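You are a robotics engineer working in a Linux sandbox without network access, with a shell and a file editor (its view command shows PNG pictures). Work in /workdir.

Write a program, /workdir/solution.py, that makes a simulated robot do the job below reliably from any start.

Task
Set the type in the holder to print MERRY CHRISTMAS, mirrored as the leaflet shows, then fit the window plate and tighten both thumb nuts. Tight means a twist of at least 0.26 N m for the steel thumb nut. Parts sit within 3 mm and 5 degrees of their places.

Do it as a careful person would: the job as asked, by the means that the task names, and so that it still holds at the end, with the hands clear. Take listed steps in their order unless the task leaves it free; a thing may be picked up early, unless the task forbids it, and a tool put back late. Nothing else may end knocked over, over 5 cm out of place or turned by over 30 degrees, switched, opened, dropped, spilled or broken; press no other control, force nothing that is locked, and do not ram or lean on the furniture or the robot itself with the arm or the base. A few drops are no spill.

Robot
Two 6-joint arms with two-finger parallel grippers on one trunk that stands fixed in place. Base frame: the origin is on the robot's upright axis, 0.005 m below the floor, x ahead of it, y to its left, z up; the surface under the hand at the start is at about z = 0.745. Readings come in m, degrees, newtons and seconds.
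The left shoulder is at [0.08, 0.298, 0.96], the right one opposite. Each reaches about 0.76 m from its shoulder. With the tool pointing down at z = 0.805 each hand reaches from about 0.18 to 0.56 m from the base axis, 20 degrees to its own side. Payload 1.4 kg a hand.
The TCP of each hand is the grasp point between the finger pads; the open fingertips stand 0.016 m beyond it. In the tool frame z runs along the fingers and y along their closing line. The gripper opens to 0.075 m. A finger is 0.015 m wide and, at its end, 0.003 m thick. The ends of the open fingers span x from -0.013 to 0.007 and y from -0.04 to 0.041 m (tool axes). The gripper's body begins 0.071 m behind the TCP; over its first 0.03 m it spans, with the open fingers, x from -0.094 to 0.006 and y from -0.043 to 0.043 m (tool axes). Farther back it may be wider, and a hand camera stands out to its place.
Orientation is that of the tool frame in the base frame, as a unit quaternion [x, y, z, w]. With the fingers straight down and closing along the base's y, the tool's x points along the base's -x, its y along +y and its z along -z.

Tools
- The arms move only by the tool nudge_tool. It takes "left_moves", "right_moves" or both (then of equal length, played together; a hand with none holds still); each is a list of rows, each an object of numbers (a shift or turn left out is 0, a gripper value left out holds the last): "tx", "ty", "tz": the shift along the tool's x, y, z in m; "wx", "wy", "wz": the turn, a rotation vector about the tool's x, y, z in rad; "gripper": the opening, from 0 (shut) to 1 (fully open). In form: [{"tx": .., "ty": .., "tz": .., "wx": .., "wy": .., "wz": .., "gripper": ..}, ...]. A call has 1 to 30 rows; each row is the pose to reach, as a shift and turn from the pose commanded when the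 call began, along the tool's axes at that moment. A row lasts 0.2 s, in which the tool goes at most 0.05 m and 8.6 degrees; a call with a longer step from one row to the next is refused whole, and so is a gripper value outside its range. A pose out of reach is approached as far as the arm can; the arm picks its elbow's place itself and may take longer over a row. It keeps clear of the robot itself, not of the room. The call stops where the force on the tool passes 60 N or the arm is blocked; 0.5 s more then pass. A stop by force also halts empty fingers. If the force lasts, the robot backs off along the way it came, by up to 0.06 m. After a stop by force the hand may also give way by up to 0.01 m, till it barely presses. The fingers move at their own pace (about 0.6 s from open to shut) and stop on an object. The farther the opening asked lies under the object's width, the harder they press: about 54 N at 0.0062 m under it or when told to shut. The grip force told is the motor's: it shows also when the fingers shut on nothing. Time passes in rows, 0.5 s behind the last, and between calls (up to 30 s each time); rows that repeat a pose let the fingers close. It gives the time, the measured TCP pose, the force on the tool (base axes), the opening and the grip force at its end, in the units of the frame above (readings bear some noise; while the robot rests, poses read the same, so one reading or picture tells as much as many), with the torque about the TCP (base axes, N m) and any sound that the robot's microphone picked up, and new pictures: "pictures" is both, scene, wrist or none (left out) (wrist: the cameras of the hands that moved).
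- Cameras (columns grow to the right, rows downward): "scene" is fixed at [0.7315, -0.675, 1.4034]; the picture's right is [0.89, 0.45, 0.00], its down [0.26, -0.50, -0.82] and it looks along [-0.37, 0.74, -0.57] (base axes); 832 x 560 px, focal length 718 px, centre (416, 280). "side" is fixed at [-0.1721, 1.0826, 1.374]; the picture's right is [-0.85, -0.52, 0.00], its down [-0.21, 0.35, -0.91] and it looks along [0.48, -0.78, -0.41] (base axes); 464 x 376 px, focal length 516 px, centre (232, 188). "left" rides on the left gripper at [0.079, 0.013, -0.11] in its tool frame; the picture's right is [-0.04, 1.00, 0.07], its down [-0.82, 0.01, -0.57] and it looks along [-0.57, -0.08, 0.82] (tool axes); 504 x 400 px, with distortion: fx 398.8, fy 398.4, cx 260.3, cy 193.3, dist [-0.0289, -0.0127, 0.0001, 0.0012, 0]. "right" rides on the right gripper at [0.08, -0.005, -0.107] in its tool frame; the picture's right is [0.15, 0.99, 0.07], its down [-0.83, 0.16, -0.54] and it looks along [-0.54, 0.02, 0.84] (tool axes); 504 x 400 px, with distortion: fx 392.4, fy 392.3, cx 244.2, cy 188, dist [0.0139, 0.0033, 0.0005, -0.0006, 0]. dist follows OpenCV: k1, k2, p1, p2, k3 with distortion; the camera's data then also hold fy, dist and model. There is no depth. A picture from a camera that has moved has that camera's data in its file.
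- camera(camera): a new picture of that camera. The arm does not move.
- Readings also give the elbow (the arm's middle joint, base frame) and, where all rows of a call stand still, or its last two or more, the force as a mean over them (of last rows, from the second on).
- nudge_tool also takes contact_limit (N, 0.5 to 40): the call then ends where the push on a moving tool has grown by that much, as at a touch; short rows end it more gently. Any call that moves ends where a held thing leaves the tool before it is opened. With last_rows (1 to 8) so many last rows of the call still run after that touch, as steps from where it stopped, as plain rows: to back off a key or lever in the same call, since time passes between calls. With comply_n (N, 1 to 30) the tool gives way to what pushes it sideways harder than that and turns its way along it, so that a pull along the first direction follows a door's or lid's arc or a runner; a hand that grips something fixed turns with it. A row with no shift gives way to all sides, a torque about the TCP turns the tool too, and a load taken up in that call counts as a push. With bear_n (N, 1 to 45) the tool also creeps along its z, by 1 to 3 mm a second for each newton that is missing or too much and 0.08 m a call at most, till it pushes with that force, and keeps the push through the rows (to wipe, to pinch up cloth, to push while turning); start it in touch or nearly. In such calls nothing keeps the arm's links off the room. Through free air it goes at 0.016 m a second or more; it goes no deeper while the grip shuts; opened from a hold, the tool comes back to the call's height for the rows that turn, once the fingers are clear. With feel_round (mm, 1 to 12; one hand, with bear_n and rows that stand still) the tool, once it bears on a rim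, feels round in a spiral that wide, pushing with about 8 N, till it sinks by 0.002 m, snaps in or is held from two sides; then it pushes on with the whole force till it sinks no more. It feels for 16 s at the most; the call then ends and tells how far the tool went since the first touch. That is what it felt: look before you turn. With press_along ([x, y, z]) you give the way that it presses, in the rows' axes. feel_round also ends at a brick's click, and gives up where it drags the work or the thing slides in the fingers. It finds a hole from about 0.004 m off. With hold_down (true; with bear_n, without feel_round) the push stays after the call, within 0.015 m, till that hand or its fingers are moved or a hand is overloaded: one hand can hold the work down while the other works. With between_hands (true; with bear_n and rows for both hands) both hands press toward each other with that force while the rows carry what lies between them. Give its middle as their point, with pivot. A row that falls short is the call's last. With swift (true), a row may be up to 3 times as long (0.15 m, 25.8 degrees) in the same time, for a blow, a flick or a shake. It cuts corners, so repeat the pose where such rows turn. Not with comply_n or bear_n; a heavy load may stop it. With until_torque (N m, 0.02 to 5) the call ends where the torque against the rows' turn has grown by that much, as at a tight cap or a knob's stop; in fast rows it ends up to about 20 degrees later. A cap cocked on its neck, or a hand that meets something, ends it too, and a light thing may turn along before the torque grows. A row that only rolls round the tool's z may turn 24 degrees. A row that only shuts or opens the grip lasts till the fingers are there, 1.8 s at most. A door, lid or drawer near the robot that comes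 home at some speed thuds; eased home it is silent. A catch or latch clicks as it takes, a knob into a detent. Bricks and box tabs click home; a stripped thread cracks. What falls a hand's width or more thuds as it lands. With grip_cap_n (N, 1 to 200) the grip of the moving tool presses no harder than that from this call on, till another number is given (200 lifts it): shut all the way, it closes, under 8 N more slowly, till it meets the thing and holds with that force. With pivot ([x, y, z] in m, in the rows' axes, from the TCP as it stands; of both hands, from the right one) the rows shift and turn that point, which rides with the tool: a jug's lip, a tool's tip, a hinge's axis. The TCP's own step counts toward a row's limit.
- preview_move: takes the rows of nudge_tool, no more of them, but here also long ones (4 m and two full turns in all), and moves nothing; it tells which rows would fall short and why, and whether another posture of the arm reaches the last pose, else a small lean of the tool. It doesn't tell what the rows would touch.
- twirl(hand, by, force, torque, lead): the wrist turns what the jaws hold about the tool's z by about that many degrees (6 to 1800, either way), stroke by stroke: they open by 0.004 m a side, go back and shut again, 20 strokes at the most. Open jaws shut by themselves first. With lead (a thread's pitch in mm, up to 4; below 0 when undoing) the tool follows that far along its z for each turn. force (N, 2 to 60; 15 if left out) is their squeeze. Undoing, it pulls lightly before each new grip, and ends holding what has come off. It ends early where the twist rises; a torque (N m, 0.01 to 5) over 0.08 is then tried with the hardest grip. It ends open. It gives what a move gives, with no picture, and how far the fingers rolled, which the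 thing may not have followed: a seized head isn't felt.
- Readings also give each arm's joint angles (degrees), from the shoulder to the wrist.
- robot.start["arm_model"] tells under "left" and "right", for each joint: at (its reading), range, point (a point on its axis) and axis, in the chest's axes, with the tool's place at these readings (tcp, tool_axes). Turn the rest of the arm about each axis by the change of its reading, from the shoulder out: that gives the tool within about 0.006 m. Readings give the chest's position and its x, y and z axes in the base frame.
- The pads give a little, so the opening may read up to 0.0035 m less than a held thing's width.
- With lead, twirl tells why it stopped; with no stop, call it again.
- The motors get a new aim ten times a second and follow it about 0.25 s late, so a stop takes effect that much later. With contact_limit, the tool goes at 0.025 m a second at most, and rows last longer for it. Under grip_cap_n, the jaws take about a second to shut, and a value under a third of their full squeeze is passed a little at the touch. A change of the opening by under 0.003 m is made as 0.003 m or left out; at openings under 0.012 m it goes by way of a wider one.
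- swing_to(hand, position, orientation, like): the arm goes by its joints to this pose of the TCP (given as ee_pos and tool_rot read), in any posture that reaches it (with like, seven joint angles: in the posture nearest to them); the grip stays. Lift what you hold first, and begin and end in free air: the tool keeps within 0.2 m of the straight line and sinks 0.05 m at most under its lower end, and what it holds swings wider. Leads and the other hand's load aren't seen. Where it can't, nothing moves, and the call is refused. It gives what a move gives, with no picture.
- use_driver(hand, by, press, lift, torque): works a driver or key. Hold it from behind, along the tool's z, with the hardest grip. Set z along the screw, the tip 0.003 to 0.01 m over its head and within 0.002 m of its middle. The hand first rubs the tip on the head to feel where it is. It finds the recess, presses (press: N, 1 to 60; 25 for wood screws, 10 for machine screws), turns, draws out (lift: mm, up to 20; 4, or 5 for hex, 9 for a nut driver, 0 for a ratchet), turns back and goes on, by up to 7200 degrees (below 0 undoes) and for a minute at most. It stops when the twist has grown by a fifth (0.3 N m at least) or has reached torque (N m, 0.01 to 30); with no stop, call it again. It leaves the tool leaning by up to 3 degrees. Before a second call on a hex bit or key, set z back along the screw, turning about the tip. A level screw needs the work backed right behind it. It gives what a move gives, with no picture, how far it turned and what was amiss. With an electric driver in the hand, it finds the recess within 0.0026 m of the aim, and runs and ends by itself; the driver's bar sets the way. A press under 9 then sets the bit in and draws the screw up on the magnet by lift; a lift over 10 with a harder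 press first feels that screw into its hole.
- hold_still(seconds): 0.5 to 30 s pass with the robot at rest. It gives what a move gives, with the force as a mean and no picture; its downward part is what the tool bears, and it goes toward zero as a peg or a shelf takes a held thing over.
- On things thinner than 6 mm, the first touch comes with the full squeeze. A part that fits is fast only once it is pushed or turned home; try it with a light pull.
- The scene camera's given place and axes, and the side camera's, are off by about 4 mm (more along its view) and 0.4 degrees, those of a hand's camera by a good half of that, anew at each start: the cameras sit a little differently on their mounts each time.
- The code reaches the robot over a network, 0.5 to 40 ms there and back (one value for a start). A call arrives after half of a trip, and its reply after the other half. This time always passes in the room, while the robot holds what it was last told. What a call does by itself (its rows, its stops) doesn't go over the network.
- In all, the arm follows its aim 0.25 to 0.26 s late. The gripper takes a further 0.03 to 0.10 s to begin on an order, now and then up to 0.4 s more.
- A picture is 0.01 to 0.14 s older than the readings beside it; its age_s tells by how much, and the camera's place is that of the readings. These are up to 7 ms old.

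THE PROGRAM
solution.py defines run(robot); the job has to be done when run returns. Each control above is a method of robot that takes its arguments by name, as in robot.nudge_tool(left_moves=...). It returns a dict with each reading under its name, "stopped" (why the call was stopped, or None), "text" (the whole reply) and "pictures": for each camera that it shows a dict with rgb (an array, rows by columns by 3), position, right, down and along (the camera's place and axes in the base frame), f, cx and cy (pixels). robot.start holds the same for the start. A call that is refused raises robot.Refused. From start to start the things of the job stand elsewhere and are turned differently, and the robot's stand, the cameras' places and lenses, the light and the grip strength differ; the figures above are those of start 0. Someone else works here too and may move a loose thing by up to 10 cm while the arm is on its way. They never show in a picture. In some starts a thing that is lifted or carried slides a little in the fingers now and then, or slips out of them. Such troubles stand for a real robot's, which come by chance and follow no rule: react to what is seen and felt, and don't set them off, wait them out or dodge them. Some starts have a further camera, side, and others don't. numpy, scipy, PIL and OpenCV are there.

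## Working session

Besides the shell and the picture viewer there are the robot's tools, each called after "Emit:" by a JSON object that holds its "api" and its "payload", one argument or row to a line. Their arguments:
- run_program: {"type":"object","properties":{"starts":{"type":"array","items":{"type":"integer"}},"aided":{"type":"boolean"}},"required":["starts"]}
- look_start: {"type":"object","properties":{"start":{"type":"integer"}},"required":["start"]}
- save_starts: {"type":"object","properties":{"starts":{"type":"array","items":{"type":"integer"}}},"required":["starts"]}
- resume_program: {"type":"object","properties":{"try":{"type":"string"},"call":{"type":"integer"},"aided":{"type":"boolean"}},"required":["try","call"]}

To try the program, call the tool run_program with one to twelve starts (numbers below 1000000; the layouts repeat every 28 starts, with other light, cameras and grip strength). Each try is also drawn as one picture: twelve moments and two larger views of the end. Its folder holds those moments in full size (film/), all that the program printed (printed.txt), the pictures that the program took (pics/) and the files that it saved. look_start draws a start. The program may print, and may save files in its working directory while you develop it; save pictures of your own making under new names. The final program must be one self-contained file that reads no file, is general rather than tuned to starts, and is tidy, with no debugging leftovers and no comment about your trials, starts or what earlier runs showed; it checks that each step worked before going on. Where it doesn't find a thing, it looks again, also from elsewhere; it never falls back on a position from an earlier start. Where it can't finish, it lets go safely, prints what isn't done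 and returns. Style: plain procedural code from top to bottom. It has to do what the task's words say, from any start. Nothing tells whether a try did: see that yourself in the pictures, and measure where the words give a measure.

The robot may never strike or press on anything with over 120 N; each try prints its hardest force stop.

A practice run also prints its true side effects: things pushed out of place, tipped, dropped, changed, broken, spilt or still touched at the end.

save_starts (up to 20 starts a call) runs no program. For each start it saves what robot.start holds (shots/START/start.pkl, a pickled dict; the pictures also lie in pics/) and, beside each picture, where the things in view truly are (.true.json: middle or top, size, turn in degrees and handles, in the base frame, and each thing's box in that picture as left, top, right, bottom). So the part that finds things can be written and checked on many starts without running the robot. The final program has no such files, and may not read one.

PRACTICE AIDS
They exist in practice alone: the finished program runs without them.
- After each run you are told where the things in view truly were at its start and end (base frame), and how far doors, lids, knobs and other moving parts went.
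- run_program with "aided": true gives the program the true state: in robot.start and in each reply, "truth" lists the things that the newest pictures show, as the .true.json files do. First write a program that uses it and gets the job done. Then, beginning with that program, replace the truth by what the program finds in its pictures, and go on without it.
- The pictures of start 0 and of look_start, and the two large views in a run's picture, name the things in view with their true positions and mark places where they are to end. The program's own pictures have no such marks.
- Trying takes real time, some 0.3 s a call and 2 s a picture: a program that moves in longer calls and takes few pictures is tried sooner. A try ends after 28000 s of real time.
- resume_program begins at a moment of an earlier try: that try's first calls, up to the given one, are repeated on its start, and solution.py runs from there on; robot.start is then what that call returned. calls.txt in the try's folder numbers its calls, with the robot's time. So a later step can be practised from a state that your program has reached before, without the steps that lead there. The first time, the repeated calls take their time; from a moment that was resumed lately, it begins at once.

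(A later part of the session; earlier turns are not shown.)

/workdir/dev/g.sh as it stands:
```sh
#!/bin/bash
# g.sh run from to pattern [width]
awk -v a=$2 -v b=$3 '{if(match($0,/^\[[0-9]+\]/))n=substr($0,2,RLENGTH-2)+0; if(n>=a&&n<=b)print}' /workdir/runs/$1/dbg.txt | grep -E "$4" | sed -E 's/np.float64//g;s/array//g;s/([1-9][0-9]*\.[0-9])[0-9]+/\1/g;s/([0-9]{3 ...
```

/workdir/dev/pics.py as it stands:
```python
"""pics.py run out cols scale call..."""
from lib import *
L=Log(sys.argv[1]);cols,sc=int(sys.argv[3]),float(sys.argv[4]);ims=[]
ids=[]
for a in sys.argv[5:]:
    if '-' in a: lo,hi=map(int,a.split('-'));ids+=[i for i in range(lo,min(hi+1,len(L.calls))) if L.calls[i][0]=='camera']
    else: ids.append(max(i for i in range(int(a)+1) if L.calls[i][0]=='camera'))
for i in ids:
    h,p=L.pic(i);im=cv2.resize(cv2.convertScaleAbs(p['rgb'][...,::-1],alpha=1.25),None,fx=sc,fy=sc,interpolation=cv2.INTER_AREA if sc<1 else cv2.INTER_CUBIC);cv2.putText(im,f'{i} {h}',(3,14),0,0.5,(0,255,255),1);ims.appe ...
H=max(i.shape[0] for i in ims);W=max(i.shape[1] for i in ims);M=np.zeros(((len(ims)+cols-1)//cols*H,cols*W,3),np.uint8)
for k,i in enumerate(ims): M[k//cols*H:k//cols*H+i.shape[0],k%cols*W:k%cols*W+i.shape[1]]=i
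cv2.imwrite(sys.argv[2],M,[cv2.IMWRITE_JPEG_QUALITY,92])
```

View /workdir/runs/028_start9/film.png

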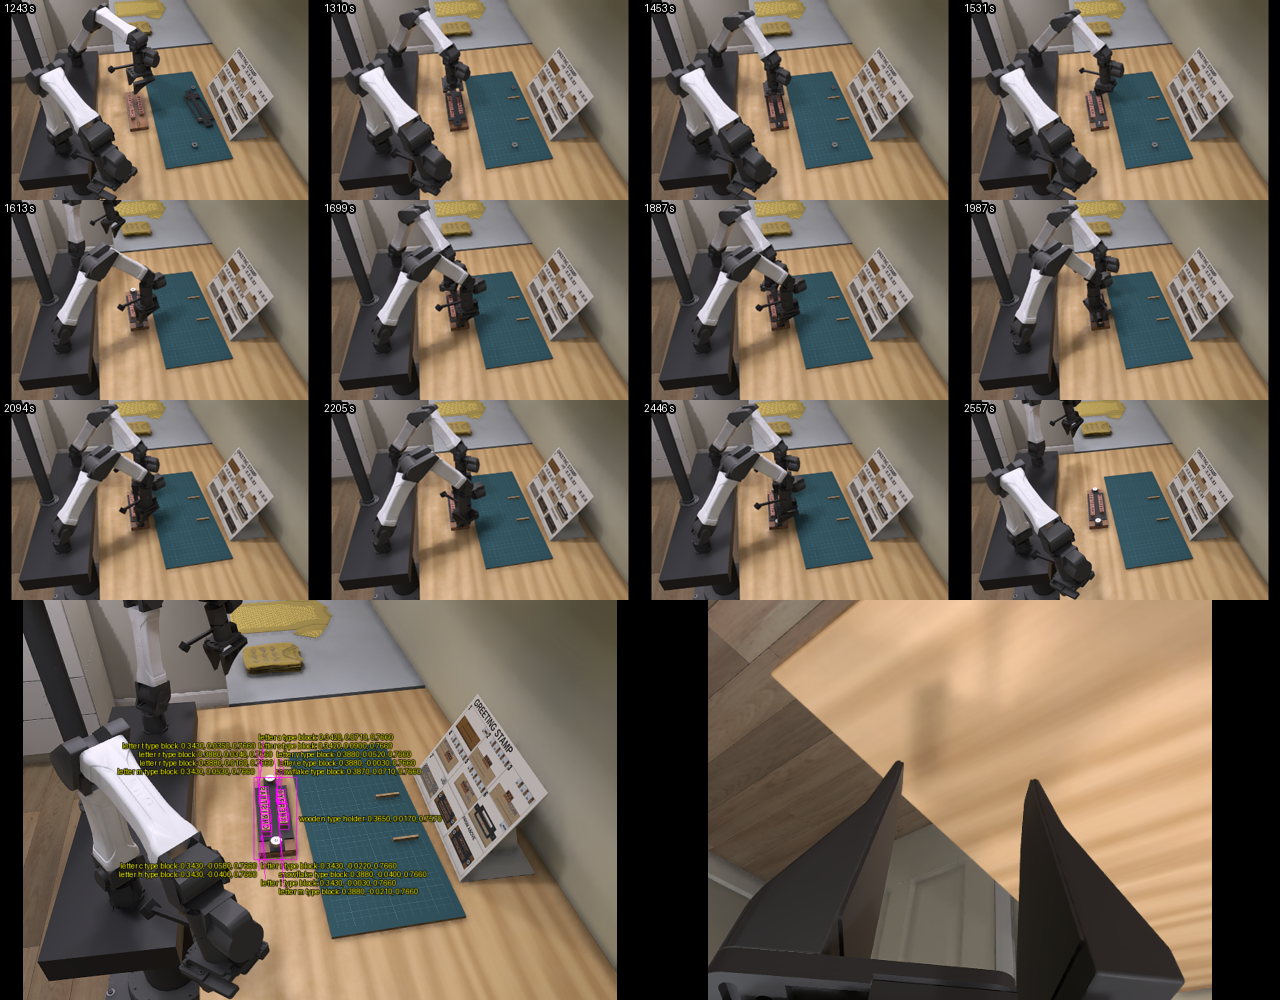

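```bash
cd /workdir && dev/g.sh 028_start9 4 90 "EASE|held|confirm|gripped|sinks" 130 | head -60; cd dev; python pics.py 028_start9 /tmp/a.jpg 3 0.8 5-12 38-46 50-58 62-70
```

```text
[4] EASE left [7.6 0.8 23.4] [7.5 -5.6 23.4]
[6] confirm plate 0.58 [-2.2 -0.87 0.5 0.25 -0.06 0.04]
[9] gripped 36.4 36.3
[11] held 0.32 [-1.2 0.87 2.9 0.03 0.88 -0.19]
[11] confirm holder 0.27 [-0.44 0.86 -0.63 0.44 -0.1 0.43]
[16] EASE right [5.7 -7.0 23.4] [5.8 -0.83 23.4]
[19] confirm plate 0.55 [-0.09 2.2 -0.5 0.16 -0.12 0.16]
[24] gripped 36.4 36.3
[26] held 0.32 [-0.62 -1.8 -2.1 0.13 0.02 0.41]
[26] confirm holder 0.32 [0.25 2.0 -0.44 0.19 0.05 0.3]
[32] sinks [-5.0 2.2 1.8]
[37] EASE left [0.14 -0.84 17.6] [0.07 -7.0 17.5]
[39] confirm plate 0.55 [4.3 -1.2 1.2 0.43 -0.19 3.2]
[43] gripped 36.4 36.3
[45] held 0.29 [2.3 0.53 -4.6 -0.36 0.64 -0.16]
[45] confirm holder 0.28 [-0.9 -0.99 -0.16 0.22 -0.32 0.47]
[49] EASE left [-0.17 -2.0 18.8] [-0.89 1.4 0.34]
[51] confirm plate 0.58 [-1.4 -1.2 1.0 0.33 -0.09 -0.02]
[55] gripped 36.4 36.3
[57] held 0.36 [-0.35 0.01 3.5 -0.09 1.6 -0.27]
[57] confirm holder 0.29 [-1.0 1.4 -0.3 0.54 -0.25 0.17]
[61] EASE left [0.81 -1.6 18.8] [0.11 0.7 0.44]
[63] confirm plate 0.58 [-0.03 -0.38 0.96 0.38 -0.01 0.67]
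[68] gripped 36.4 36.3
[70] held 0.35 [-2.0 -0.95 2.6 -0.06 1.0 0.32]
[70] confirm holder 0.29 [-1.3 -0. -0.68 0.73 -0.15 0.15]
[74] EASE left [1.3 -1.6 18.8] [0.62 0.6 0.52]
[76] confirm plate 0.57 [-0.79 0.67 0.83 0.38 -0.08 0.47]
[80] gripped 36.4 36.3
[82] held 0.33 [-1.4 -0.49 4.6 -0.31 1.7 -0.34]
[82] confirm holder 0.30 [-1.7 1.4 -0.26 0.72 -0.28 0.06]
[88] sinks [3.9 1.0 -2.4]
```

View /tmp/a.jpg

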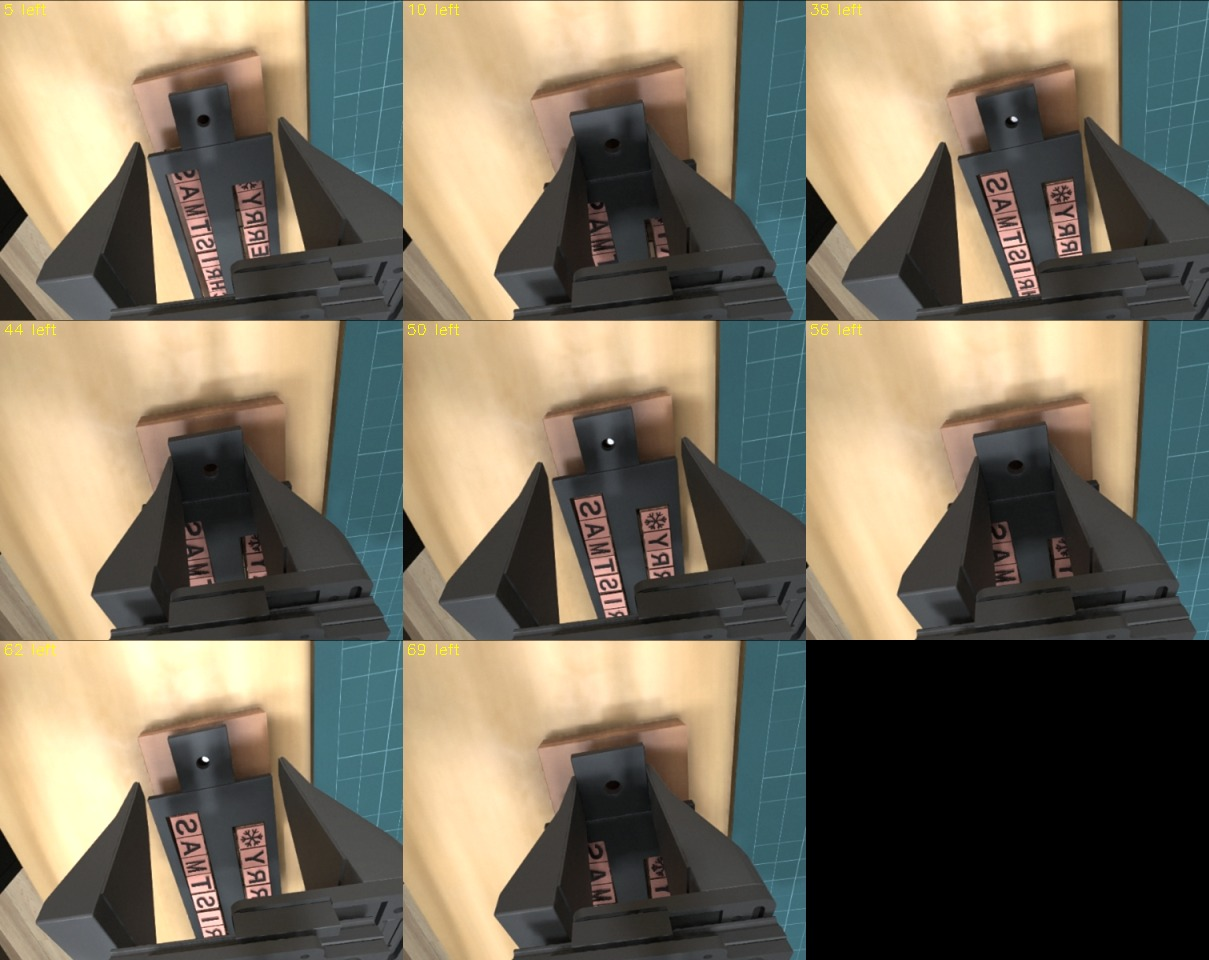

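```bash
cd /workdir && wc -l src/*.py && cat src/m_plate.py src/n_nuts.py src/o_run.py
```

```text
    55 src/a_head.py
   150 src/b_geometry.py
   237 src/c_motion.py
   216 src/d_vision.py
   136 src/e_shapes.py
   133 src/f_calibrate.py
   251 src/g_recognise.py
   136 src/h_survey.py
   163 src/i_plan.py
   175 src/j_handle.py
   145 src/k_arrange.py
   208 src/l_type.py
   149 src/m_plate.py
   245 src/n_nuts.py
    34 src/o_run.py
  2433 total
# ---------------------------------------------------------------- fitting the plate

def edge_grip(plate, x, y, closing, pitch, width, depth=0.0005):
    """A grip on two upright edges of the plate, with the fingers' ends so far below its lower face."""
    unit, height = world["unit"], 0.004 * np.cos(pitch) + 0.006 * abs(np.sin(pitch))
    return plate["pose"] @ grip_pose((x * unit, y * unit, height - depth), closing, pitch), width * unit, abs(pitch)


def tab_grips(plate, end):
    """Grips across a tab, with the camera beyond its end."""
    return [edge_grip(plate, end * STUD_X, 0, (0, -end, 0), pitch * DEG, 34, 0.003) for pitch in (-8, 10, 20, 30)]


def bar_grips(plate):
    """Grips on the middle bar, a little toward the camera so that it sees where a window ends."""
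    return [edge_grip(plate, -12 * side, 0, (0, side, 0), pitch * DEG, 20.6)
            for pitch in (10, 20, 0, 30, 40, -10, -20, -30) for side in (1, -1)]


def corner_grips(plate):
    """Grips on a corner, with one finger in a window."""
    return [edge_grip(plate, end * (window + 97.5) / 2, y, (side, 0, 0), pitch * DEG, 97.5 - window)
            for y, window in ((-24.4, 81.5), (24.4, 64)) for end in (1, -1) for side in (1, -1) for pitch in range(16, 57, 4)]


def beneath_plate():
    """What the plate may be lying on."""
    return [world["holder"]] + seated_things() + things_of("battens")


def plate_room(plate, pose):
    """The plate's clearance at a pose."""
    points = apply(pose, level_grid((-140, -50), (141, 51), 2, 20.0).reshape(-1, 3) * world["unit"])
    return clearance(points, [plate]) if in_work_area(points).all() and points[:, 0].min() > 0.22 else -1


def over_type():
    """The pose in which the plate is held just above the type."""
    return above(world["holder"]["pose"], 25 * world["unit"])


def plate_stages(plate):
    """Free, level places for the plate, and their costs: low where a hand can take it by its bar to the holder."""
    spots = level_grid((0.3, -0.45), (0.61, 0.451), 0, 0.03).reshape(-1, 3)
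    spots[:, 2] = floor_at(spots)
    poses = (shift(*spots.T)[:, None] @ spin(2, heading(world["mat"]) + np.arange(0, 360, 15) * DEG)).reshape(-1, 4, 4)
    core, rim = (off_mat((CORNERS * size * world["unit"]) @ np.swapaxes(poses[:, :3, :3], 1, 2) + poses[:, None, :3, 3])
                 for size in ((60, 25, 0), (140, 50, 0)))
    poses = poses[(core.max(1) < 0) | (rim.min(1) > 0) & (core.min(1) > 0.025)]
    costs = np.full(len(poses), np.inf)
    for hand, (pose, _, cost) in itertools.product(HANDS, bar_grips(plate)[:6]):
        own = inv(plate["pose"]) @ pose
        costs = np.minimum(costs, cost + min(2 * strain(hand, over_type() @ own), 8) + 3 * strain(hand, poses @ own))
    good = [k for k in np.flatnonzero(np.isfinite(costs)) if plate_room(plate, poses[k]) > 0.008]
    return poses[good], costs[good]


def lay_plate(hand):
    """Hold the plate close over the type, its holes above the studs, and let it slide down. Tells whether it did."""
    carry(hand, above(over_type(), 0.018))
    for height, reach in ((29, 0.01), (26, 0.003), (25, 0.003)):
        view = see_held(hand)
        if not (view and confirm(view, world["holder"], reach)):
            return False
        dbg("  plate over", offset(over_holder(hand), np.eye(4)) / np.repeat((MM, DEG), 3))
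        line_up(hand, shift(0, 0, height * world["unit"]), (0.0004, 0.0015, 0.8 * DEG, 0.15 * DEG))
    let_go(hand, 0.005)
    return True


def hole_miss(hand):
    """How far the plate's hole at a hand's side is from the foot of its stud, in the holder's axes."""
    hole = stud_place(-SIDE[hand], 0)
    return apply(inv(world["holder"]["pose"]) @ world["plate"]["pose"], hole) - hole


def plate_is_laid():
    return all(norm(hole_miss(hand)[:2]) < 0.025 for hand in HANDS)


def ease_plate(hand):
    """Lift the plate's end at the hand's side a little, and lower it again with its hole over the stud."""
    holder, plate, unit, end = world["holder"], world["plate"], world["unit"], -SIDE[hand]
    hole, far = stud_place(end, 0), hole_miss(OTHER[hand])
    aims = [(0.3, 0), (1.8, 0), (0.3, 1.4), (0.3, -1.4), (-1.3, 0), (3.3, 0), (-2.8, 0)]

    def at(outward, across, up):
        tilt, yaw = np.array([far[2] - up * unit, across * MM - far[1]]) / (2 * hole[0])
        return shift(*hole + [end * outward * MM, across * MM, up * unit]) @ spin(2, yaw) @ spin(1, tilt) @ shift(*-hole)

    plan = plan_move(plate, tab_grips(plate, end), plate["pose"][None], hands=[hand], ignored=[holder] + seated_things())
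    work_with(hand)
    dbg("EASE", hand, hole_miss(hand) / MM, far / MM)
    if plan and close_on(plate, plan):
        arms[hand]["held"] = plate
        for outward, across in aims[:1 if abs(far[1]) > 0.003 else None]:
            rise_to(hand, 26 * unit, hole)
            view = see_held(hand)
            if not (view and confirm(view, holder, 0.006)):
                break
            line_up(hand, at(outward, across, 24), (0.0005, 0.0012, 1 * DEG, 0.3 * DEG), hole, tries=5, touching=True)
            if sinks(hand, at(outward, across, 11), hole):
                break
        let_go(hand)


def inspect_plate():
    """Look how the plate lies. Tells whether it is on the holder, be it down or still on top of studs or type."""
    holder, plate, trials = world["holder"], world["plate"], []
    seat = inv(holder["pose"]) @ plate["pose"]
    seat = shift(*seat[:2, 3]) @ spin(2, heading(seat))
    plate["pose"] = above(holder["pose"] @ seat, 0.01)
    view = see_holder()
    for up, tilt in ((0, 0), (16.5, 0), (22, 0), (9, 4.3), (9, -4.3)):
        plate["pose"] = above(holder["pose"] @ seat, up * world["unit"]) @ spin(1, tilt * DEG)
        trials.append(refit(view, plate, (0.005, 0.005, 0.0001, 0.001, 0.001, 0.05), 0.016))
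    score, plate["pose"] = max(trials, key=lambda trial: trial[0])
    dbg("  PLATE", np.array([trial[0] for trial in trials]), offset(inv(holder["pose"]) @ plate["pose"], np.eye(4)) / np.repeat((MM, DEG), 3))
    return score > 0.4


def fit_plate():
    """Bring the plate within easy reach and the right way round, and lay it over the type."""
    holder, plate = world["holder"], world["plate"]
    for count in range(20):
        if plate_is_laid():
            high = [hand for hand in HANDS if hole_miss(hand)[2] > 0.008 or norm(hole_miss(hand)[:2]) > 0.004]
            if not high:
                plate["seat"] = np.eye(4)
                inspect_type()
                true_up_type(0.0026)
                return
            ease_plate(high[count % len(high)])
        else:
            set_type()
            plan = plan_move(plate, bar_grips(plate), over_type()[None], ignored=beneath_plate())
            if not plan and make_ready([plate]):
                continue
            if plan and not (take(plate, plan) and lay_plate(plan["hand"])) and set_aside(plan["hand"]):
                inspect_type()
                continue
        mark("plate")
        if not (plate_is_laid() and inspect_plate()):
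            find_again(plate)
            if plate_is_laid():
                inspect_plate()
    raise Unfinished("the plate did not go on")


# ---------------------------------------------------------------- the thumb nuts

def upright_grips(nut):
    return [(grip_pose(nut["pose"][:3, 3] + [0, 0, 0.0055], spin(2, yaw * DEG)[:3, 1], 0), 2 * NUT_RADIUS * world["unit"], 0)
            for yaw in range(0, 360, 15)]


def nut_of(hand):
    """The nut on the stud at a hand's side, or None."""
    return next((thing for thing in seated_things() if thing.get("stud") == hand), None)


def on_stud(hand, height):
    """The point so many units above the holder on the axis of the stud at a hand's side."""
    return apply(world["holder"]["pose"], stud_place(-SIDE[hand], height))


def upright(tips, yaw):
    """Tool poses straight down with the fingers' ends round given points."""
    return shift(*np.transpose(tips)) @ spin(2, yaw) @ spin(1, np.pi) @ shift(*-PADS)


def pads_of(hand):
    return apply(tool(hand), PADS)


def yaw_of(hand):
    return heading(tool(hand) @ spin(1, np.pi))


def stroke_ends(hand):
    """The yaws at which a clockwise stroke of up to 160 degrees round the hand's stud begins and ends."""
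    yaws = np.arange(170, -171, -2) * DEG
    q, room = readings_for(hand, upright(on_stud(hand, NUT_HEIGHT), yaws))
    yaws = yaws[(room > 7 * DEG) & (body_room(hand, q) > 0.012)]
    if len(yaws) < 45:
        raise Unfinished("a stud is out of reach")
    middle, half = (yaws[0] + yaws[-1]) / 2, min((yaws[0] - yaws[-1]) / 2, 80 * DEG)
    return middle + half, middle - half


def roll_to(hand, tips, yaw):
    """Turn the upright hand about its own axis while the fingers' ends go to a point."""
    start, first = pads_of(hand), yaw_of(hand)
    shares = ramp(abs(yaw - first) / (7.2 * DEG))
    path = upright(start + np.minimum(4 * shares, 1)[:, None] * (tips - start), first + shares * (yaw - first))
    follow(hand, readings_for(hand, path)[0])


def start_nut(hand):
    """Slip the held nut over the stud and give it a first turn. Tells whether it did.

    The nut first touches the plate, which tells how high it is."""
    holder, nut, arm, unit = world["holder"], arms[hand]["held"], arms[hand], world["unit"]
    tip, corner = stud_place(-SIDE[hand], STUD_HEIGHT), np.array([-86 * SIDE[hand], 24, PLATE_THICKNESS]) * unit

    def at(place, x, y, up):
        yaw = heading(spin(1, np.pi) @ arm["hold"]) - heading(holder["pose"]) - 25 * DEG * SIDE[hand]
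        return shift(*place + np.array([x, y, up]) * MM) @ spin(2, yaw)

    def sees_holder(reach, level):
        return arm["held"] and confirm(see_held(hand) or look(hand), holder, reach, level)

    if not (carry(hand, holder["pose"] @ at(corner, 0, 0, 30)) and sees_holder(0.01, False)):
        return False
    line_up(hand, at(corner, 0, 0, 20), (0.0015, 0.003, 1 * DEG, 3 * DEG), tries=2)
    sinks(hand, at(corner, 0, 0, -7))
    gap = over_holder(hand)[2, 3] - corner[2]
    if gap > 0.009:
        del world["plate"]["seat"]
        return False
    arm["hold"] = above(arm["hold"], gap)
    rise_to(hand, tip[2] + 0.007)
    line_up(hand, at(tip, 0, 0, 6), (0.003, 0.002, 1 * DEG, 3 * DEG), tries=2)
    for x, y in [(0, 0)] + circle(1.5, 6)[::2] + circle(1.5, 6)[1::2] + circle(3, 8):
        if not sees_holder(0.004, True):
            return False
        line_up(hand, at(tip, x, y, 2.5), (0.0006, 0.001, 1 * DEG, 3 * DEG), tries=4)
        sinks(hand, at(tip, x, y, -8))
        if arm["held"] and over_holder(hand)[2, 3] < tip[2] - 0.003:
            roll_to(hand, pads_of(hand) - [0, 0, 0.004], stroke_ends(hand)[1])
            nut.update(stud=hand, seat=at(tip, 0, 0, -6), twists=[])
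            let_go(hand)
            return True
        rise_to(hand, tip[2] + 0.004)
    return False


def place_nuts():
    """Start a nut on each stud."""
    holder = world["holder"]
    for count in range(18):
        hands, nuts = [hand for hand in HANDS if not nut_of(hand)], loose_things(["nut"])
        if not hands:
            return
        bring_holder_near()
        yaws = spin(2, np.arange(0, 360, 30) * DEG)
        plans = [(plan_move(nut, upright_grips(nut), shift(*on_stud(hand, STUD_HEIGHT)) @ yaws, 0, [hand], [holder]), nut)
                 for hand in hands for nut in nuts if nut["pose"][2, 2] > 0.995]
        plan, nut = min((one for one in plans if one[0]), key=lambda one: one[0]["cost"], default=(None, None))
        if plan and plan["cost"] < 1 + count / 6:
            hand = plan["hand"]
            known = take(nut, plan) and start_nut(hand) or set_aside(hand)
            see_holder()
            if not known:
                find_again(nut)
            if "seat" not in world["plate"]:
                inspect_plate()
                fit_plate()
            mark("nut")
        elif not make_ready(nuts):
            find_all_again()
    raise Unfinished("the thumb nuts did not go on")


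def open_round_nut(hand, gape=GAPE):
    grip(hand, 2 * NUT_RADIUS * world["unit"] + gape)


def hold_down(hand):
    """Press the fingers' ends on the plate, close beside the nut, so that the holder stays put."""
    open_round_nut(hand, 0.003)
    glide(hand, above(tool(hand), on_stud(hand, 0)[2] - pads_of(hand)[2]), 0.004)
    press(hand, 18)


def stand_on_plate(hand):
    """Bring the fingers down round the nut on the hand's stud. Tells whether they got to the plate."""
    yaw = -10 * DEG * SIDE[hand]
    travel(hand, upright(on_stud(hand, 45), yaw), FULL_OPENING)
    if not confirm(look(hand), world["holder"], 0.014):
        return False
    glide(hand, upright(on_stud(hand, 11), yaw), width=2 * NUT_RADIUS * world["unit"] + GAPE)
    steer(hand, upright(on_stud(hand, 9), yaw), (0.001, 0.002, 1.5 * DEG, 4 * DEG), PADS, tries=3)
    hold_down(hand)
    dbg("  standing", hand, (pads_of(hand) - on_stud(hand, PLATE_THICKNESS)) / MM)
    return pads_of(hand)[2] < on_stud(hand, PLATE_THICKNESS + 6)[2]


def centre_on(hand, axis):
    """A guessed point of the gripped nut's axis, moved to half way between the pads."""
    closing = tool(hand)[:3, 1] * [1, 1, 0]
    return axis + closing * ((pads_of(hand) - axis) @ closing)


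def grasp_nut(hand, axis, yaw):
    """Open the fingers, turn them to a yaw round a point of the nut's axis, and grip. Tells whether they hold the nut."""
    open_round_nut(hand)
    roll_to(hand, axis, yaw)
    steer(hand, upright(axis, yaw), (0.0015, 0.0013, 2 * DEG, 4 * DEG), PADS, tries=2, touching=True)
    return abs(grip(hand, 0) - 2 * NUT_RADIUS * world["unit"] + 0.001) < 0.003


def run_down(hand, axis):
    """Turn the gripped nut through a stroke, in parts, till it resists. Gives the axis as felt, and whether it did."""
    arm, height = arms[hand], pads_of(hand)[2] - 0.001
    for yaw in np.linspace(yaw_of(hand), stroke_ends(hand)[1], 5)[1:]:
        roll_to(hand, np.r_[axis[:2], height], yaw)
        dbg("  part", (arm["q"][5] - arm["aim"][5]) / DEG, arm["width"] / MM, (pads_of(hand) - axis) / MM, axis / MM, pads_of(OTHER[hand]) / MM)
        if arm["unsure"] or arm["q"][5] - arm["aim"][5] > -0.2 * DEG:
            return axis, True
        axis = centre_on(hand, axis)
    return axis, False


def twist_home(hand):
    """Twist the gripped nut on, step by step, for as long as it resists. Gives the twist that it then bore."""
    twists = [press(hand, 4, 0.65)]
    for _ in range(10):
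        twists.append(press(hand, 4, 0.65))
        dbg("  twist", np.array(twists[-2:]), yaw_of(hand) / DEG, arms[hand]["width"] / MM, pads_of(hand) / MM, pads_of(OTHER[hand]) / MM)
        if max(twists[-2:]) < ROLL_FRICTION + 0.03 or min(twists[-2:]) > FIRM:
            break
    press(hand, 0)
    return min(twists[-2:])


def is_tight(nut):
    """Whether the nut bore a firm twist in the last grip or, where the pads slip, enough of a twist in the last three."""
    twists = [0, 0, 0] + nut["twists"]
    return twists[-1] > FIRM or min(twists[-3:]) > TIGHT + ROLL_FRICTION


def screw_down(hand):
    """Tighten the nut that the hand stands over, and stand on the plate again. Tells whether the nut is tight."""
    nut, first = nut_of(hand), stroke_ends(hand)[0]
    press(hand, 1)
    axis, resists = pads_of(hand) + [0, 0, 0.004], is_tight(nut)
    for _ in range(28):
        if arms[OTHER[hand]]["unsure"]:
            press(OTHER[hand], 18)
        for yaw in (first - 80 * DEG, first - 10 * DEG) if resists else [first]:
            if not grasp_nut(hand, axis, yaw):
                return False
            axis = centre_on(hand, axis)
        if resists:
            nut["twists"].append(twist_home(hand))
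            resists = nut["twists"][-1] > ROLL_FRICTION + 0.1
            if is_tight(nut):
                open_round_nut(hand)
                roll_to(hand, axis, -10 * DEG * SIDE[hand])
                hold_down(hand)
                return True
        if not resists:
            axis, resists = run_down(hand, axis)
    return False


def nut_is_on(hand):
    """Look whether there is a nut on the hand's stud."""
    holder, shape = world["holder"], nut_of(hand)["shape"]
    shifts = (square_shifts(0.001, 0.0005)[:, None] + np.arange(-0.002, 0.015, 0.0005)[:, None] * UP).reshape(-1, 3)
    work_with(hand)
    for yaw in (0, -40 * DEG * SIDE[hand]):
        travel(hand, upright(on_stud(hand, 50), yaw), FULL_OPENING)
        view = look(hand)
        confirm(view, holder)
        scores = merits([view], shape, shift(*on_stud(hand, PLATE_THICKNESS)), shifts)
        dbg("  NUT", hand, scores.max(), shifts[scores.argmax()] / MM)
        if scores.max() > 0.33:
            return True
    return False


def tighten_nuts():
    """Each hand tightens its nut while the other holds the holder down; then both nuts are tried once more."""
    for _ in range(5):
        place_nuts()
        work_with(HANDS[0])
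        done = all(stand_on_plate(hand) for hand in HANDS) and all(screw_down(hand) for hand in 2 * HANDS)
        mark("screwed")
        for hand in HANDS:
            if pads_of(hand)[2] < on_stud(hand, 30)[2]:
                press(hand, 0)
                open_round_nut(hand)
                glide(hand, above(tool(hand), 0.045), 0.012)
        if done:
            return
        see_holder()
        for hand in HANDS:
            if not nut_is_on(hand):
                find_again(nut_of(hand))
    raise Unfinished("a thumb nut is not tight")


# ---------------------------------------------------------------- the job

def find_parts():
    for hand in HANDS:
        calibrate(hand)
    survey()
    dbg("FOUND", "".join(t["sign"] or "?" for t in things_of("block")), len(things_of("nut")), world["plate"]["merit"])


def clear_hands():
    """Put down whatever is held, open the fingers and take both hands away from the work."""
    for hand in HANDS:
        if arms[hand]["held"]:
            set_aside(hand)
        elif lowest(hand, tool(hand)) < TRAVEL_HEIGHT - 0.02:
            let_go(hand, 0.006)
    for hand in HANDS:
        travel(hand, rest_pose(hand))


def run(robot):
    steps = [("finding the parts", find_parts), ("setting the type", set_type), ("fitting the plate", fit_plate),
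             ("tightening the thumb nuts", tighten_nuts)]
    wake(robot)
    try:
        while steps:
            steps[0][1]()
            mark(steps[0][0])
            print("Done:", steps.pop(0)[0])
    except (Unfinished, robot.Refused) as trouble:
        print(f"Not done: {', '.join(name for name, _ in steps)} ({trouble})")
    clear_hands()
```

```bash
cd /workdir && cat src/a_head.py src/c_motion.py; cat dev/ed.py dev/r1.py dev/build.py
```

```text
"""Set the type MERRY CHRISTMAS in its holder, fit the window plate and tighten both thumb nuts."""
import contextlib
import functools
import itertools

import cv2
import numpy as np
from numpy.lib.stride_tricks import sliding_window_view
from numpy.linalg import inv, norm
from scipy.optimize import least_squares
from scipy.spatial.transform import Rotation

MM, DEG = 0.001, np.pi / 180

# The far and the near row, each from the robot's right to its left, as the leaflet shows them. * is a snowflake.
ROWS = ("*MERRY*", "CHRISTMAS")
# The twist of a tight nut, the most that the wrist's friction adds to its reading, and the reading to aim for, in N m.
TIGHT, ROLL_FRICTION, FIRM = 0.26, 0.2, 0.62

# The robot. Both arms are reckoned with the same joint signs, from an upright upper arm and a level forearm.
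HANDS = ("left", "right")
OTHER = {"left": "right", "right": "left"}
SIDE = {"left": 1, "right": -1}
SHOULDER = {hand: np.array([0.06, 0.3 * SIDE[hand], 0.96]) for hand in HANDS}
JOINT_AXES = (2, 1, 1, 1, 0, 2)
LINKS = np.array([[0.02, 0, 0], [0, 0, 0.264], [0.245, 0, 0.06], [0, 0, -0.074], [0, 0, 0], [-0.044, 0, -0.1663]])
JOINT_RANGE = np.array([[-140, -86, -74, -176, -86, -116], [140, 116, 83, -4, 86, 116]]) * DEG
LINK_MASS = (0, 1.3, 1.0, 0.45, 0.4, 0.6)
LINK_CENTRE = np.array([[0, 0, 0], [0, 0, 0.13], [0.12, 0, 0.03], [0.04, 0, -0.074], [0, 0, -0.035], [0, 0, -0.076]])
SAG = np.array([0, 0.06, -0.03, 0.55, 0.75, 0]) * DEG
PLAY = np.array([0.14, 0.04, 0.02, 0.02, 0.04, 0.06]) * DEG
LAG = np.array([0.1, 0.1, 0.07, 0.26, 0.27, 0.26])
FRICTION = np.array([0.6, 0.55, 0.55, 0.87, 0.93, 0.9]) * DEG
LOAD_FRICTION = np.array([0, 0.12, 0.1, 0, 0, 0]) * DEG
DROOP = np.array([0, -0.029, -0.025, 0, 0, 0]) * DEG
STIFFNESS = np.array([70, 60, 70, 5, 5, 5])
ERROR_SPREAD = np.r_[0.003, 0.003, 0.012, np.array([0.2, 0.3, 0.6, 0.3, 0.4, 0.6, 4, 3, 4]) * DEG, [0.25] * 6]
MOUNT_SPREAD = np.repeat((0.002, 0.25 * DEG), 3)
FULL_OPENING, GAPE = 0.075, 0.014
TIP, PADS = np.array([0, 0, 0.016]), np.array([-0.002, 0, 0.016])
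WEIGHTS = {"block": 0.06, "nut": 0.4, "plate": 1.3}

# The work is reckoned in a frame in which the mat's top has this height; each arm is calibrated to that frame.
MAT_TOP = 0.748
TABLE_TOP = MAT_TOP - 0.008
TRAVEL_HEIGHT = MAT_TOP + 0.09

arms = {}
world = {}


class Unfinished(Exception):
    """A step of the job could not be done."""


# ---------------------------------------------------------------- the hands' shape

def finger_points():
    """Points all over one finger, from its inner face at y = 0."""
    points = []
    for depth in np.r_[0:32:4, 34:91:8] * MM:
        flare = np.interp(depth, (0, 0.03, 0.05, 0.06, 0.066), (0.0055, 0.033, 0.054, 0.072, 0.094))
        thickness = np.interp(depth, (0, 0.028, 0.07), (0.002, 0.007, 0.022))
        points += [(x, y, TIP[2] - depth) for x in np.linspace(-flare, 0.006, 4 + int(flare / 0.011))
                   for y in (0, thickness)]
    return np.array(points)


FINGER = finger_points()
CORNERS = np.array(list(itertools.product((-1, 1), repeat=3)))
CAMERA_BODY = np.vstack([CORNERS * 0.577, np.eye(3), -np.eye(3)]) * [0.014, 0.02, 0.014] + [0.008, 0, -0.02]
GRIPPER_BODY = CORNERS * [0.05, 0.043, 0.015] - [0.044, 0, 0.086]


def fingers(width):
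    return [(FINGER + [0, width / 2, 0]) * [1, side, 1] for side in (1, -1)]


def hand_points(hand, width):
    return np.vstack(fingers(width) + [arms[hand]["camera"][:3, 3] + CAMERA_BODY, GRIPPER_BODY])


def hand_places(hand, poses, width):
    return hand_points(hand, width) @ np.swapaxes(poses[..., :3, :3], -1, -2) + poses[..., None, :3, 3]


def body_room(hand, q):
    """How far the hand, taken as three balls, is from the robot's pedestal and from its shoulder."""
    x, y, z, _ = np.moveaxis(forward(hand, q) @ [[-0.014, 0.088, -0.042], [0] * 3, [-0.02, -0.125, -0.077], [1] * 3], -2, 0)
    pedestal = np.hypot(np.maximum(x - 0.158, 0), np.maximum(z - 0.853, 0))
    shoulder = norm([x - SHOULDER[hand][0], y - SHOULDER[hand][1], np.maximum(z - 0.967, 0)], axis=0) - 0.065
    return (np.minimum(pedestal, shoulder) - [0.052, 0.021, 0.076]).min(-1)


def lowest(hand, poses, width=FULL_OPENING):
    return (poses[..., 2, :3] @ hand_points(hand, width).T).min(-1) + poses[..., 2, 3]


# ---------------------------------------------------------------- moving

def take_readings(reply):
    for hand in HANDS:
        arm, side = arms[hand], SIDE[hand]
        q = (np.delete(reply[hand + "_joint angles"], 2) - [0, 0, 90, 90, 90, 0]) * DEG * [-side, 1, 1, 1, side, side]
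        slope = jacobian(hand, q)[:3]
        miss = reply[hand + "_ee_pos"] - forward(hand, q)[:3, 3]
        arm["q"] = q = q + slope.T @ np.linalg.solve(slope @ slope.T + 0.01 * np.eye(3), miss)
        arm["links"] = np.clip(arm.get("links", q), q - PLAY, q + PLAY)
        arm["width"] = reply[hand + "_gripper_width"]
        arm["held"] = arm.get("held") if arm["width"] > 0.002 else None
    return reply


def tool(hand):
    return true_pose(hand, arms[hand]["links"], arms[hand]["errors"])


def swing(hand, pose):
    """Go to a pose as the motors read it; this also makes the commanded pose known."""
    take_readings(world["robot"].swing_to(hand=hand, position=pose[:3, 3].tolist(),
                                          orientation=Rotation.from_matrix(pose[:3, :3]).as_quat().tolist()))
    arms[hand].update(command=pose, aim=inverse(hand, pose), unsure=False)


def command(hand, joint_rows, width=None, **options):
    """Give the motors a list of aims, one for each row."""
    arm, poses = arms[hand], []
    if arm["unsure"]:
        with contextlib.suppress(world["robot"].Refused):
            swing(hand, arm["command"])
    for pose in forward(hand, np.asarray(joint_rows)):
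        last = poses[-1] if poses else arm["command"]
        step = offset(pose, last)
        parts = 1 + int(max(norm(step[:3]) / 0.049, norm(step[3:]) / (8.4 * DEG)))
        poses += [displaced(last, step * (k + 1) / parts) for k in range(parts)]
    while poses:
        back, rows = inv(arm["command"]), []
        while poses and len(rows) < 30:
            step = offset(back @ poses[0], np.eye(4))
            if norm(step[3:]) > 3.05:
                break
            rows.append(dict(zip(("tx", "ty", "tz", "wx", "wy", "wz"), step.round(7).tolist())))
            arm["command"] = poses.pop(0)
        if width is not None:
            rows[0]["gripper"] = float(np.clip(width / FULL_OPENING, 0, 1))
        reply = take_readings(world["robot"].nudge_tool(**{hand + "_moves": rows}, **options))
        if reply["stopped"] or "out of reach" in reply["text"]:
            for one in HANDS if reply["stopped"] else [hand]:
                arms[one].update(command=forward(one, arms[one]["q"]), aim=arms[one]["q"], unsure=True)
            return reply
    arm["aim"] = np.array(joint_rows[-1])
    return reply


def dead_band(hand, q):
    """The middle and the half width of the band of aims in which friction keeps each joint still."""
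    arm, load = arms[hand], weight_torque(hand, q)
    back, forth = arm["drag"]
    middle = DROOP * load + (back + forth) / 2
    if arm["held"]:
        middle += WEIGHTS[arm["held"]["kind"]] * jacobian(hand, q, arm["hold"][:3, 3])[..., 2, :] / STIFFNESS
    return middle, FRICTION + LOAD_FRICTION * np.abs(load) + (forth - back) / 2


def follow(hand, path, width=None):
    """Lead the joints along a path, one point a row, aiming ahead by their friction and lag."""
    path = np.vstack([arms[hand]["q"], path])
    speed = np.gradient(np.vstack([path[0], path, path[-1]]), axis=0)[1:-1] / 0.2
    middle, friction = dead_band(hand, path)
    rows = path + middle + friction * np.tanh(speed / (0.1 * DEG)) + LAG * speed
    return command(hand, np.clip(np.vstack([rows, path[-1] + middle[-1]]), *JOINT_RANGE), width)


def grip(hand, width, force=200):
    """Open or shut the fingers while the arm stays as it is."""
    command(hand, [arms[hand]["aim"]] * 3, width, grip_cap_n=force)
    return arms[hand]["width"]


def press(hand, force, twist=0.0):
    """Have the motors press the fingers' ends down and twist them clockwise. Gives the twist that is then read."""
    arm = arms[hand]
    torque = jacobian(hand, arm["q"], PADS).T @ (0, 0, -force, 0, 0, -twist)
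    middle, friction = dead_band(hand, arm["q"])
    aim = arm["q"] + middle + torque / STIFFNESS + friction * np.tanh(torque / 0.2)
    return command(hand, [*np.linspace(arm["aim"], aim, 4)[1:], aim])[hand + "_ft_torque"][2]


def miss_of(hand, links, goal, point):
    there = shift(*point)
    return offset(goal @ there, true_pose(hand, links, arms[hand]["errors"]) @ there)


def step_to(hand, goal, slack, point=TIP, pace=0.006, width=None):
    """One short move. The big joints stick and slip, so it uses as few of them as the slack allows.

    slack: how far the point may end off sideways and in height, and the tool in tilt and in yaw."""
    arm, allowed = arms[hand], np.repeat(slack, (2, 1, 2, 1))
    for big in ((), (1,), (0,), (0, 1), (1, 2), (0, 1, 2)):
        joints, links = list(big) + [3, 4, 5], arm["links"].copy()
        for _ in range(3):
            slope = jacobian(hand, links + arm["errors"][6:12], point)[:, joints] / allowed[:, None]
            pull = slope.T @ (miss_of(hand, links, goal, point) / allowed)
            links[joints] += np.linalg.solve(slope.T @ slope + 100 * np.eye(len(joints)), pull)
        if np.abs(miss_of(hand, links, goal, point) / allowed).max() < 0.8:
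            break
    change = links - arm["links"]
    start, moving = arm["q"], np.abs(change) > 0.03 * DEG
    target = np.clip(np.where(moving, links + PLAY * np.sign(change), start), *JOINT_RANGE)
    rows = 1 + int(max(norm(miss_of(hand, arm["links"], goal, point)[:3]), 0.1 * np.abs(change).max()) / pace)
    follow(hand, np.linspace(start, target, rows + 1)[1:], width)
    return target - start, arm["q"] - start


def steer(hand, goal, slack, point=TIP, tries=6, touching=False):
    """Bring the tool to a pose close by. What it learns of the joints' friction is kept unless it touches something."""
    arm, drag = arms[hand], arms[hand]["drag"]
    for count in range(tries + 1):
        there = np.all(np.abs(miss_of(hand, arm["links"], goal, point)) < np.repeat(slack, (2, 1, 2, 1)))
        dbg("   steer", miss_of(hand, arm["links"], goal, point) / np.repeat((MM, DEG), 3))
        if there or count == tries:
            arm["drag"] = drag if touching else arm["drag"]
            return there
        wanted, got = step_to(hand, goal, slack, point)
        short = np.clip(wanted - got, -0.4 * DEG, 0.4 * DEG) * [wanted < -0.05 * DEG, wanted > 0.05 * DEG]
        arm["drag"] = np.clip(arm["drag"] + 0.3 * short, -0.6 * DEG, 0.6 * DEG)


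def ramp(count):
    """How much of a move is done after each row, for one that takes so many rows at full speed."""
    rows = np.arange(int(count) + 3)
    progress = np.cumsum(np.minimum(np.minimum(rows + 1, rows[::-1] + 0.4), 3))
    return progress / progress[-1]


def raised(hand, pose):
    """The pose lifted clear of everything on the table; far out, it also comes a little nearer."""
    lift = max(TRAVEL_HEIGHT - lowest(hand, pose), 0)
    inward = (SHOULDER[hand] - pose[:3, 3]) * [1, 1, 0]
    poses = shift(*(np.linspace(0, lift, 6)[:, None] * inward / norm(inward) + [0, 0, lift]).T) @ pose
    return poses[np.minimum(readings_for(hand, poses)[1], 10 * DEG).argmax()]


def travel(hand, goal, width=None):
    """Up, across above the things, and down to the goal."""
    arm, start = arms[hand], tool(hand)
    up = readings_for(hand, np.linspace(start, raised(hand, start), 4))[0]
    down = readings_for(hand, np.linspace(raised(hand, goal), goal, 4))[0]
    across = np.linspace(up[-1], down[0], 12)[1:-1]
    poses = true_pose(hand, across, arm["errors"])
    points = hand_places(hand, poses, FULL_OPENING)
    if arm["held"]:
        points = np.hstack([points, [apply(pose @ arm["hold"], arm["held"]["shape"]["corners"]) for pose in poses]])
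    lift = np.maximum(TRAVEL_HEIGHT - points[..., 2], 1.3 * (0.015 - leaflet_room(points)) if "leaflet" in world else 0)
    across[:, 1] -= np.maximum(lift / np.maximum(norm((points - SHOULDER[hand])[..., :2], axis=2), 0.2), 0).max(1)
    path = np.clip(np.vstack([arm["q"], up[1:], across, down]), *JOINT_RANGE)
    poses = forward(hand, path)
    steps = np.array([offset(b, a) for a, b in zip(poses, poses[1:])])
    effort = np.max([norm(steps[:, :3] / [0.04, 0.04, 0.02], axis=1), norm(steps[:, 3:], axis=1) / (6.5 * DEG),
                     np.abs(np.diff(path, axis=0)).max(1) / (8 * DEG)], axis=0)
    effort = np.r_[0, np.cumsum(effort + 1e-6)]
    progress = effort[-1] * ramp(effort[-1])
    follow(hand, np.array([np.interp(progress, effort, joint) for joint in path.T]).T, width)
    arm.update(links=arm["q"], drag=0.6 * arm["drag"])


def rest_pose(hand):
    return tool_pose((0.24, 0.53 * SIDE[hand], 0.92), 40 * DEG * SIDE[hand], 10 * DEG)


def work_with(hand):
    """Get the other hand out of the way."""
    other = OTHER[hand]
    if norm(offset(rest_pose(other), tool(other))[:3]) > 0.05:
        travel(other, rest_pose(other))


def wake(robot):
    world.clear()
    world.update(robot=robot, unit=1.03 * MM, things=[], reserved=[], failed=[], sightings=[])
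    for hand in HANDS:
        picture = robot.start["pictures"][hand]
        axes = Rotation.from_matrix(np.c_[picture["right"], picture["down"], picture["along"]]).as_matrix()
        read = pose_of(robot.start[hand + "_ee_pos"], Rotation.from_quat(robot.start[hand + "_tool_rot"]).as_matrix())
        mount = inv(read) @ pose_of(picture["position"], axes)
        arms[hand] = {"mount": mount, "camera": mount, "errors": np.zeros(18), "drag": np.zeros((2, 6)),
                      "optics": optics_of(picture)}
    for hand in HANDS:
        swing(hand, rest_pose(hand))
    take_readings(robot.hold_still(seconds=0.5))


import glob,re
def path(k): return glob.glob(f'/workdir/src/{k}_*.py')[0]
def sub(k,*pairs):
    s=open(path(k)).read()
    for a,b in zip(pairs[::2],pairs[1::2]):
        assert a in s,(k,a);s=s.replace(a,b)
    open(path(k),'w').write(s)
def fn(name,text):
    """replace the function name by text"""
    for p in glob.glob('/workdir/src/*.py'):
        s=open(p).read();m=re.search(r'^def %s\(.*?\n\n\n'%name,s,flags=re.M|re.S)
        if m: open(p,'w').write(s[:m.start()]+(text.strip('\n')+'\n\n\n' if text else '')+s[m.end():]);return
    raise KeyError(name)
def undo_test():
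    work_with('left');see_holder()
    for h in HANDS: nut_is_on(h)
    work_with('left')
    if not all(stand_on_plate(h) for h in HANDS): return
    for h in HANDS:
        press(h,1);axis=pads_of(h)+[0,0,0.004];first,last=stroke_ends(h)
        for yaw in (last+90*DEG,last+20*DEG): grasp_nut(h,axis,yaw);axis=centre_on(h,axis)
        out=[];y0=yaw_of(h)
        for k in range(16):
            t=press(h,4,-0.65);out.append('%.0f:%.2f'%((yaw_of(h)-y0)/DEG,-t))
            if k>2 and t>-0.2: break
        print('undo',h,*out)
        press(h,0);open_round_nut(h);roll_to(h,axis,-10*DEG*SIDE[h]);hold_down(h)
    for h in HANDS: press(h,0);open_round_nut(h);glide(h,above(tool(h),0.045),0.012)
def run(robot):
    restore(robot);world.setdefault('failed',[])
    for h in HANDS: arms[h].setdefault('unsure',False)
    for n in things_of('nut'): n['shape']=nut_shape(world['unit'])
    if plate_is_laid() and not inspect_plate(): find_again(world['plate']);inspect_plate()
    if 'seat' not in world['plate']: fit_plate();print('plate');mark('plate on')
    tighten_nuts();print('tight',[np.round(nut_of(h)['twists'],2).tolist() for h in HANDS])
    clear_hands();mark('end')
    undo_test()
    clear_hands()
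"""build.py [final] [extra.py] [state=RUN:CALL ...]"""
import sys,glob,re,pickle,base64,zlib
s=''.join(open(f).read() for f in sorted(glob.glob('/workdir/src/*.py')))
if 'final' in sys.argv:
    s=re.sub(r'^ *(dbg|mark)\(.*\n','',s,flags=re.M).rstrip()+'\n'
else:
    S={}
    for a in sys.argv[1:]:
        if a.startswith('state='):
            r,c=a[6:].split(':');S[a[6:]]=base64.b64encode(zlib.compress(pickle.load(open(f'/workdir/runs/{r}/log.pkl','rb'))[2][int(c)]))
        else: s+=open(a).read()
    if S: s+=f'''
def restore(robot):
    import pickle,base64,zlib
    S={{k:pickle.loads(zlib.decompress(base64.b64decode(v))) for k,v in {S!r}.items()}}
    r=robot.hold_still(seconds=0.5)
    k=min(S,key=lambda k:sum(norm(forward(h,S[k][0][h]['q'])[:3,3]-r[h+'_ee_pos']) for h in HANDS))
    a,w=S[k];arms.update(a);world.update(w);world['robot']=robot;take_readings(r);return k
'''
    s+=open('/workdir/dev/logwrap.py').read()
compile(s,'solution.py','exec');open('/workdir/solution.py','w').write(s);print(len(s.splitlines()),'lines')
```

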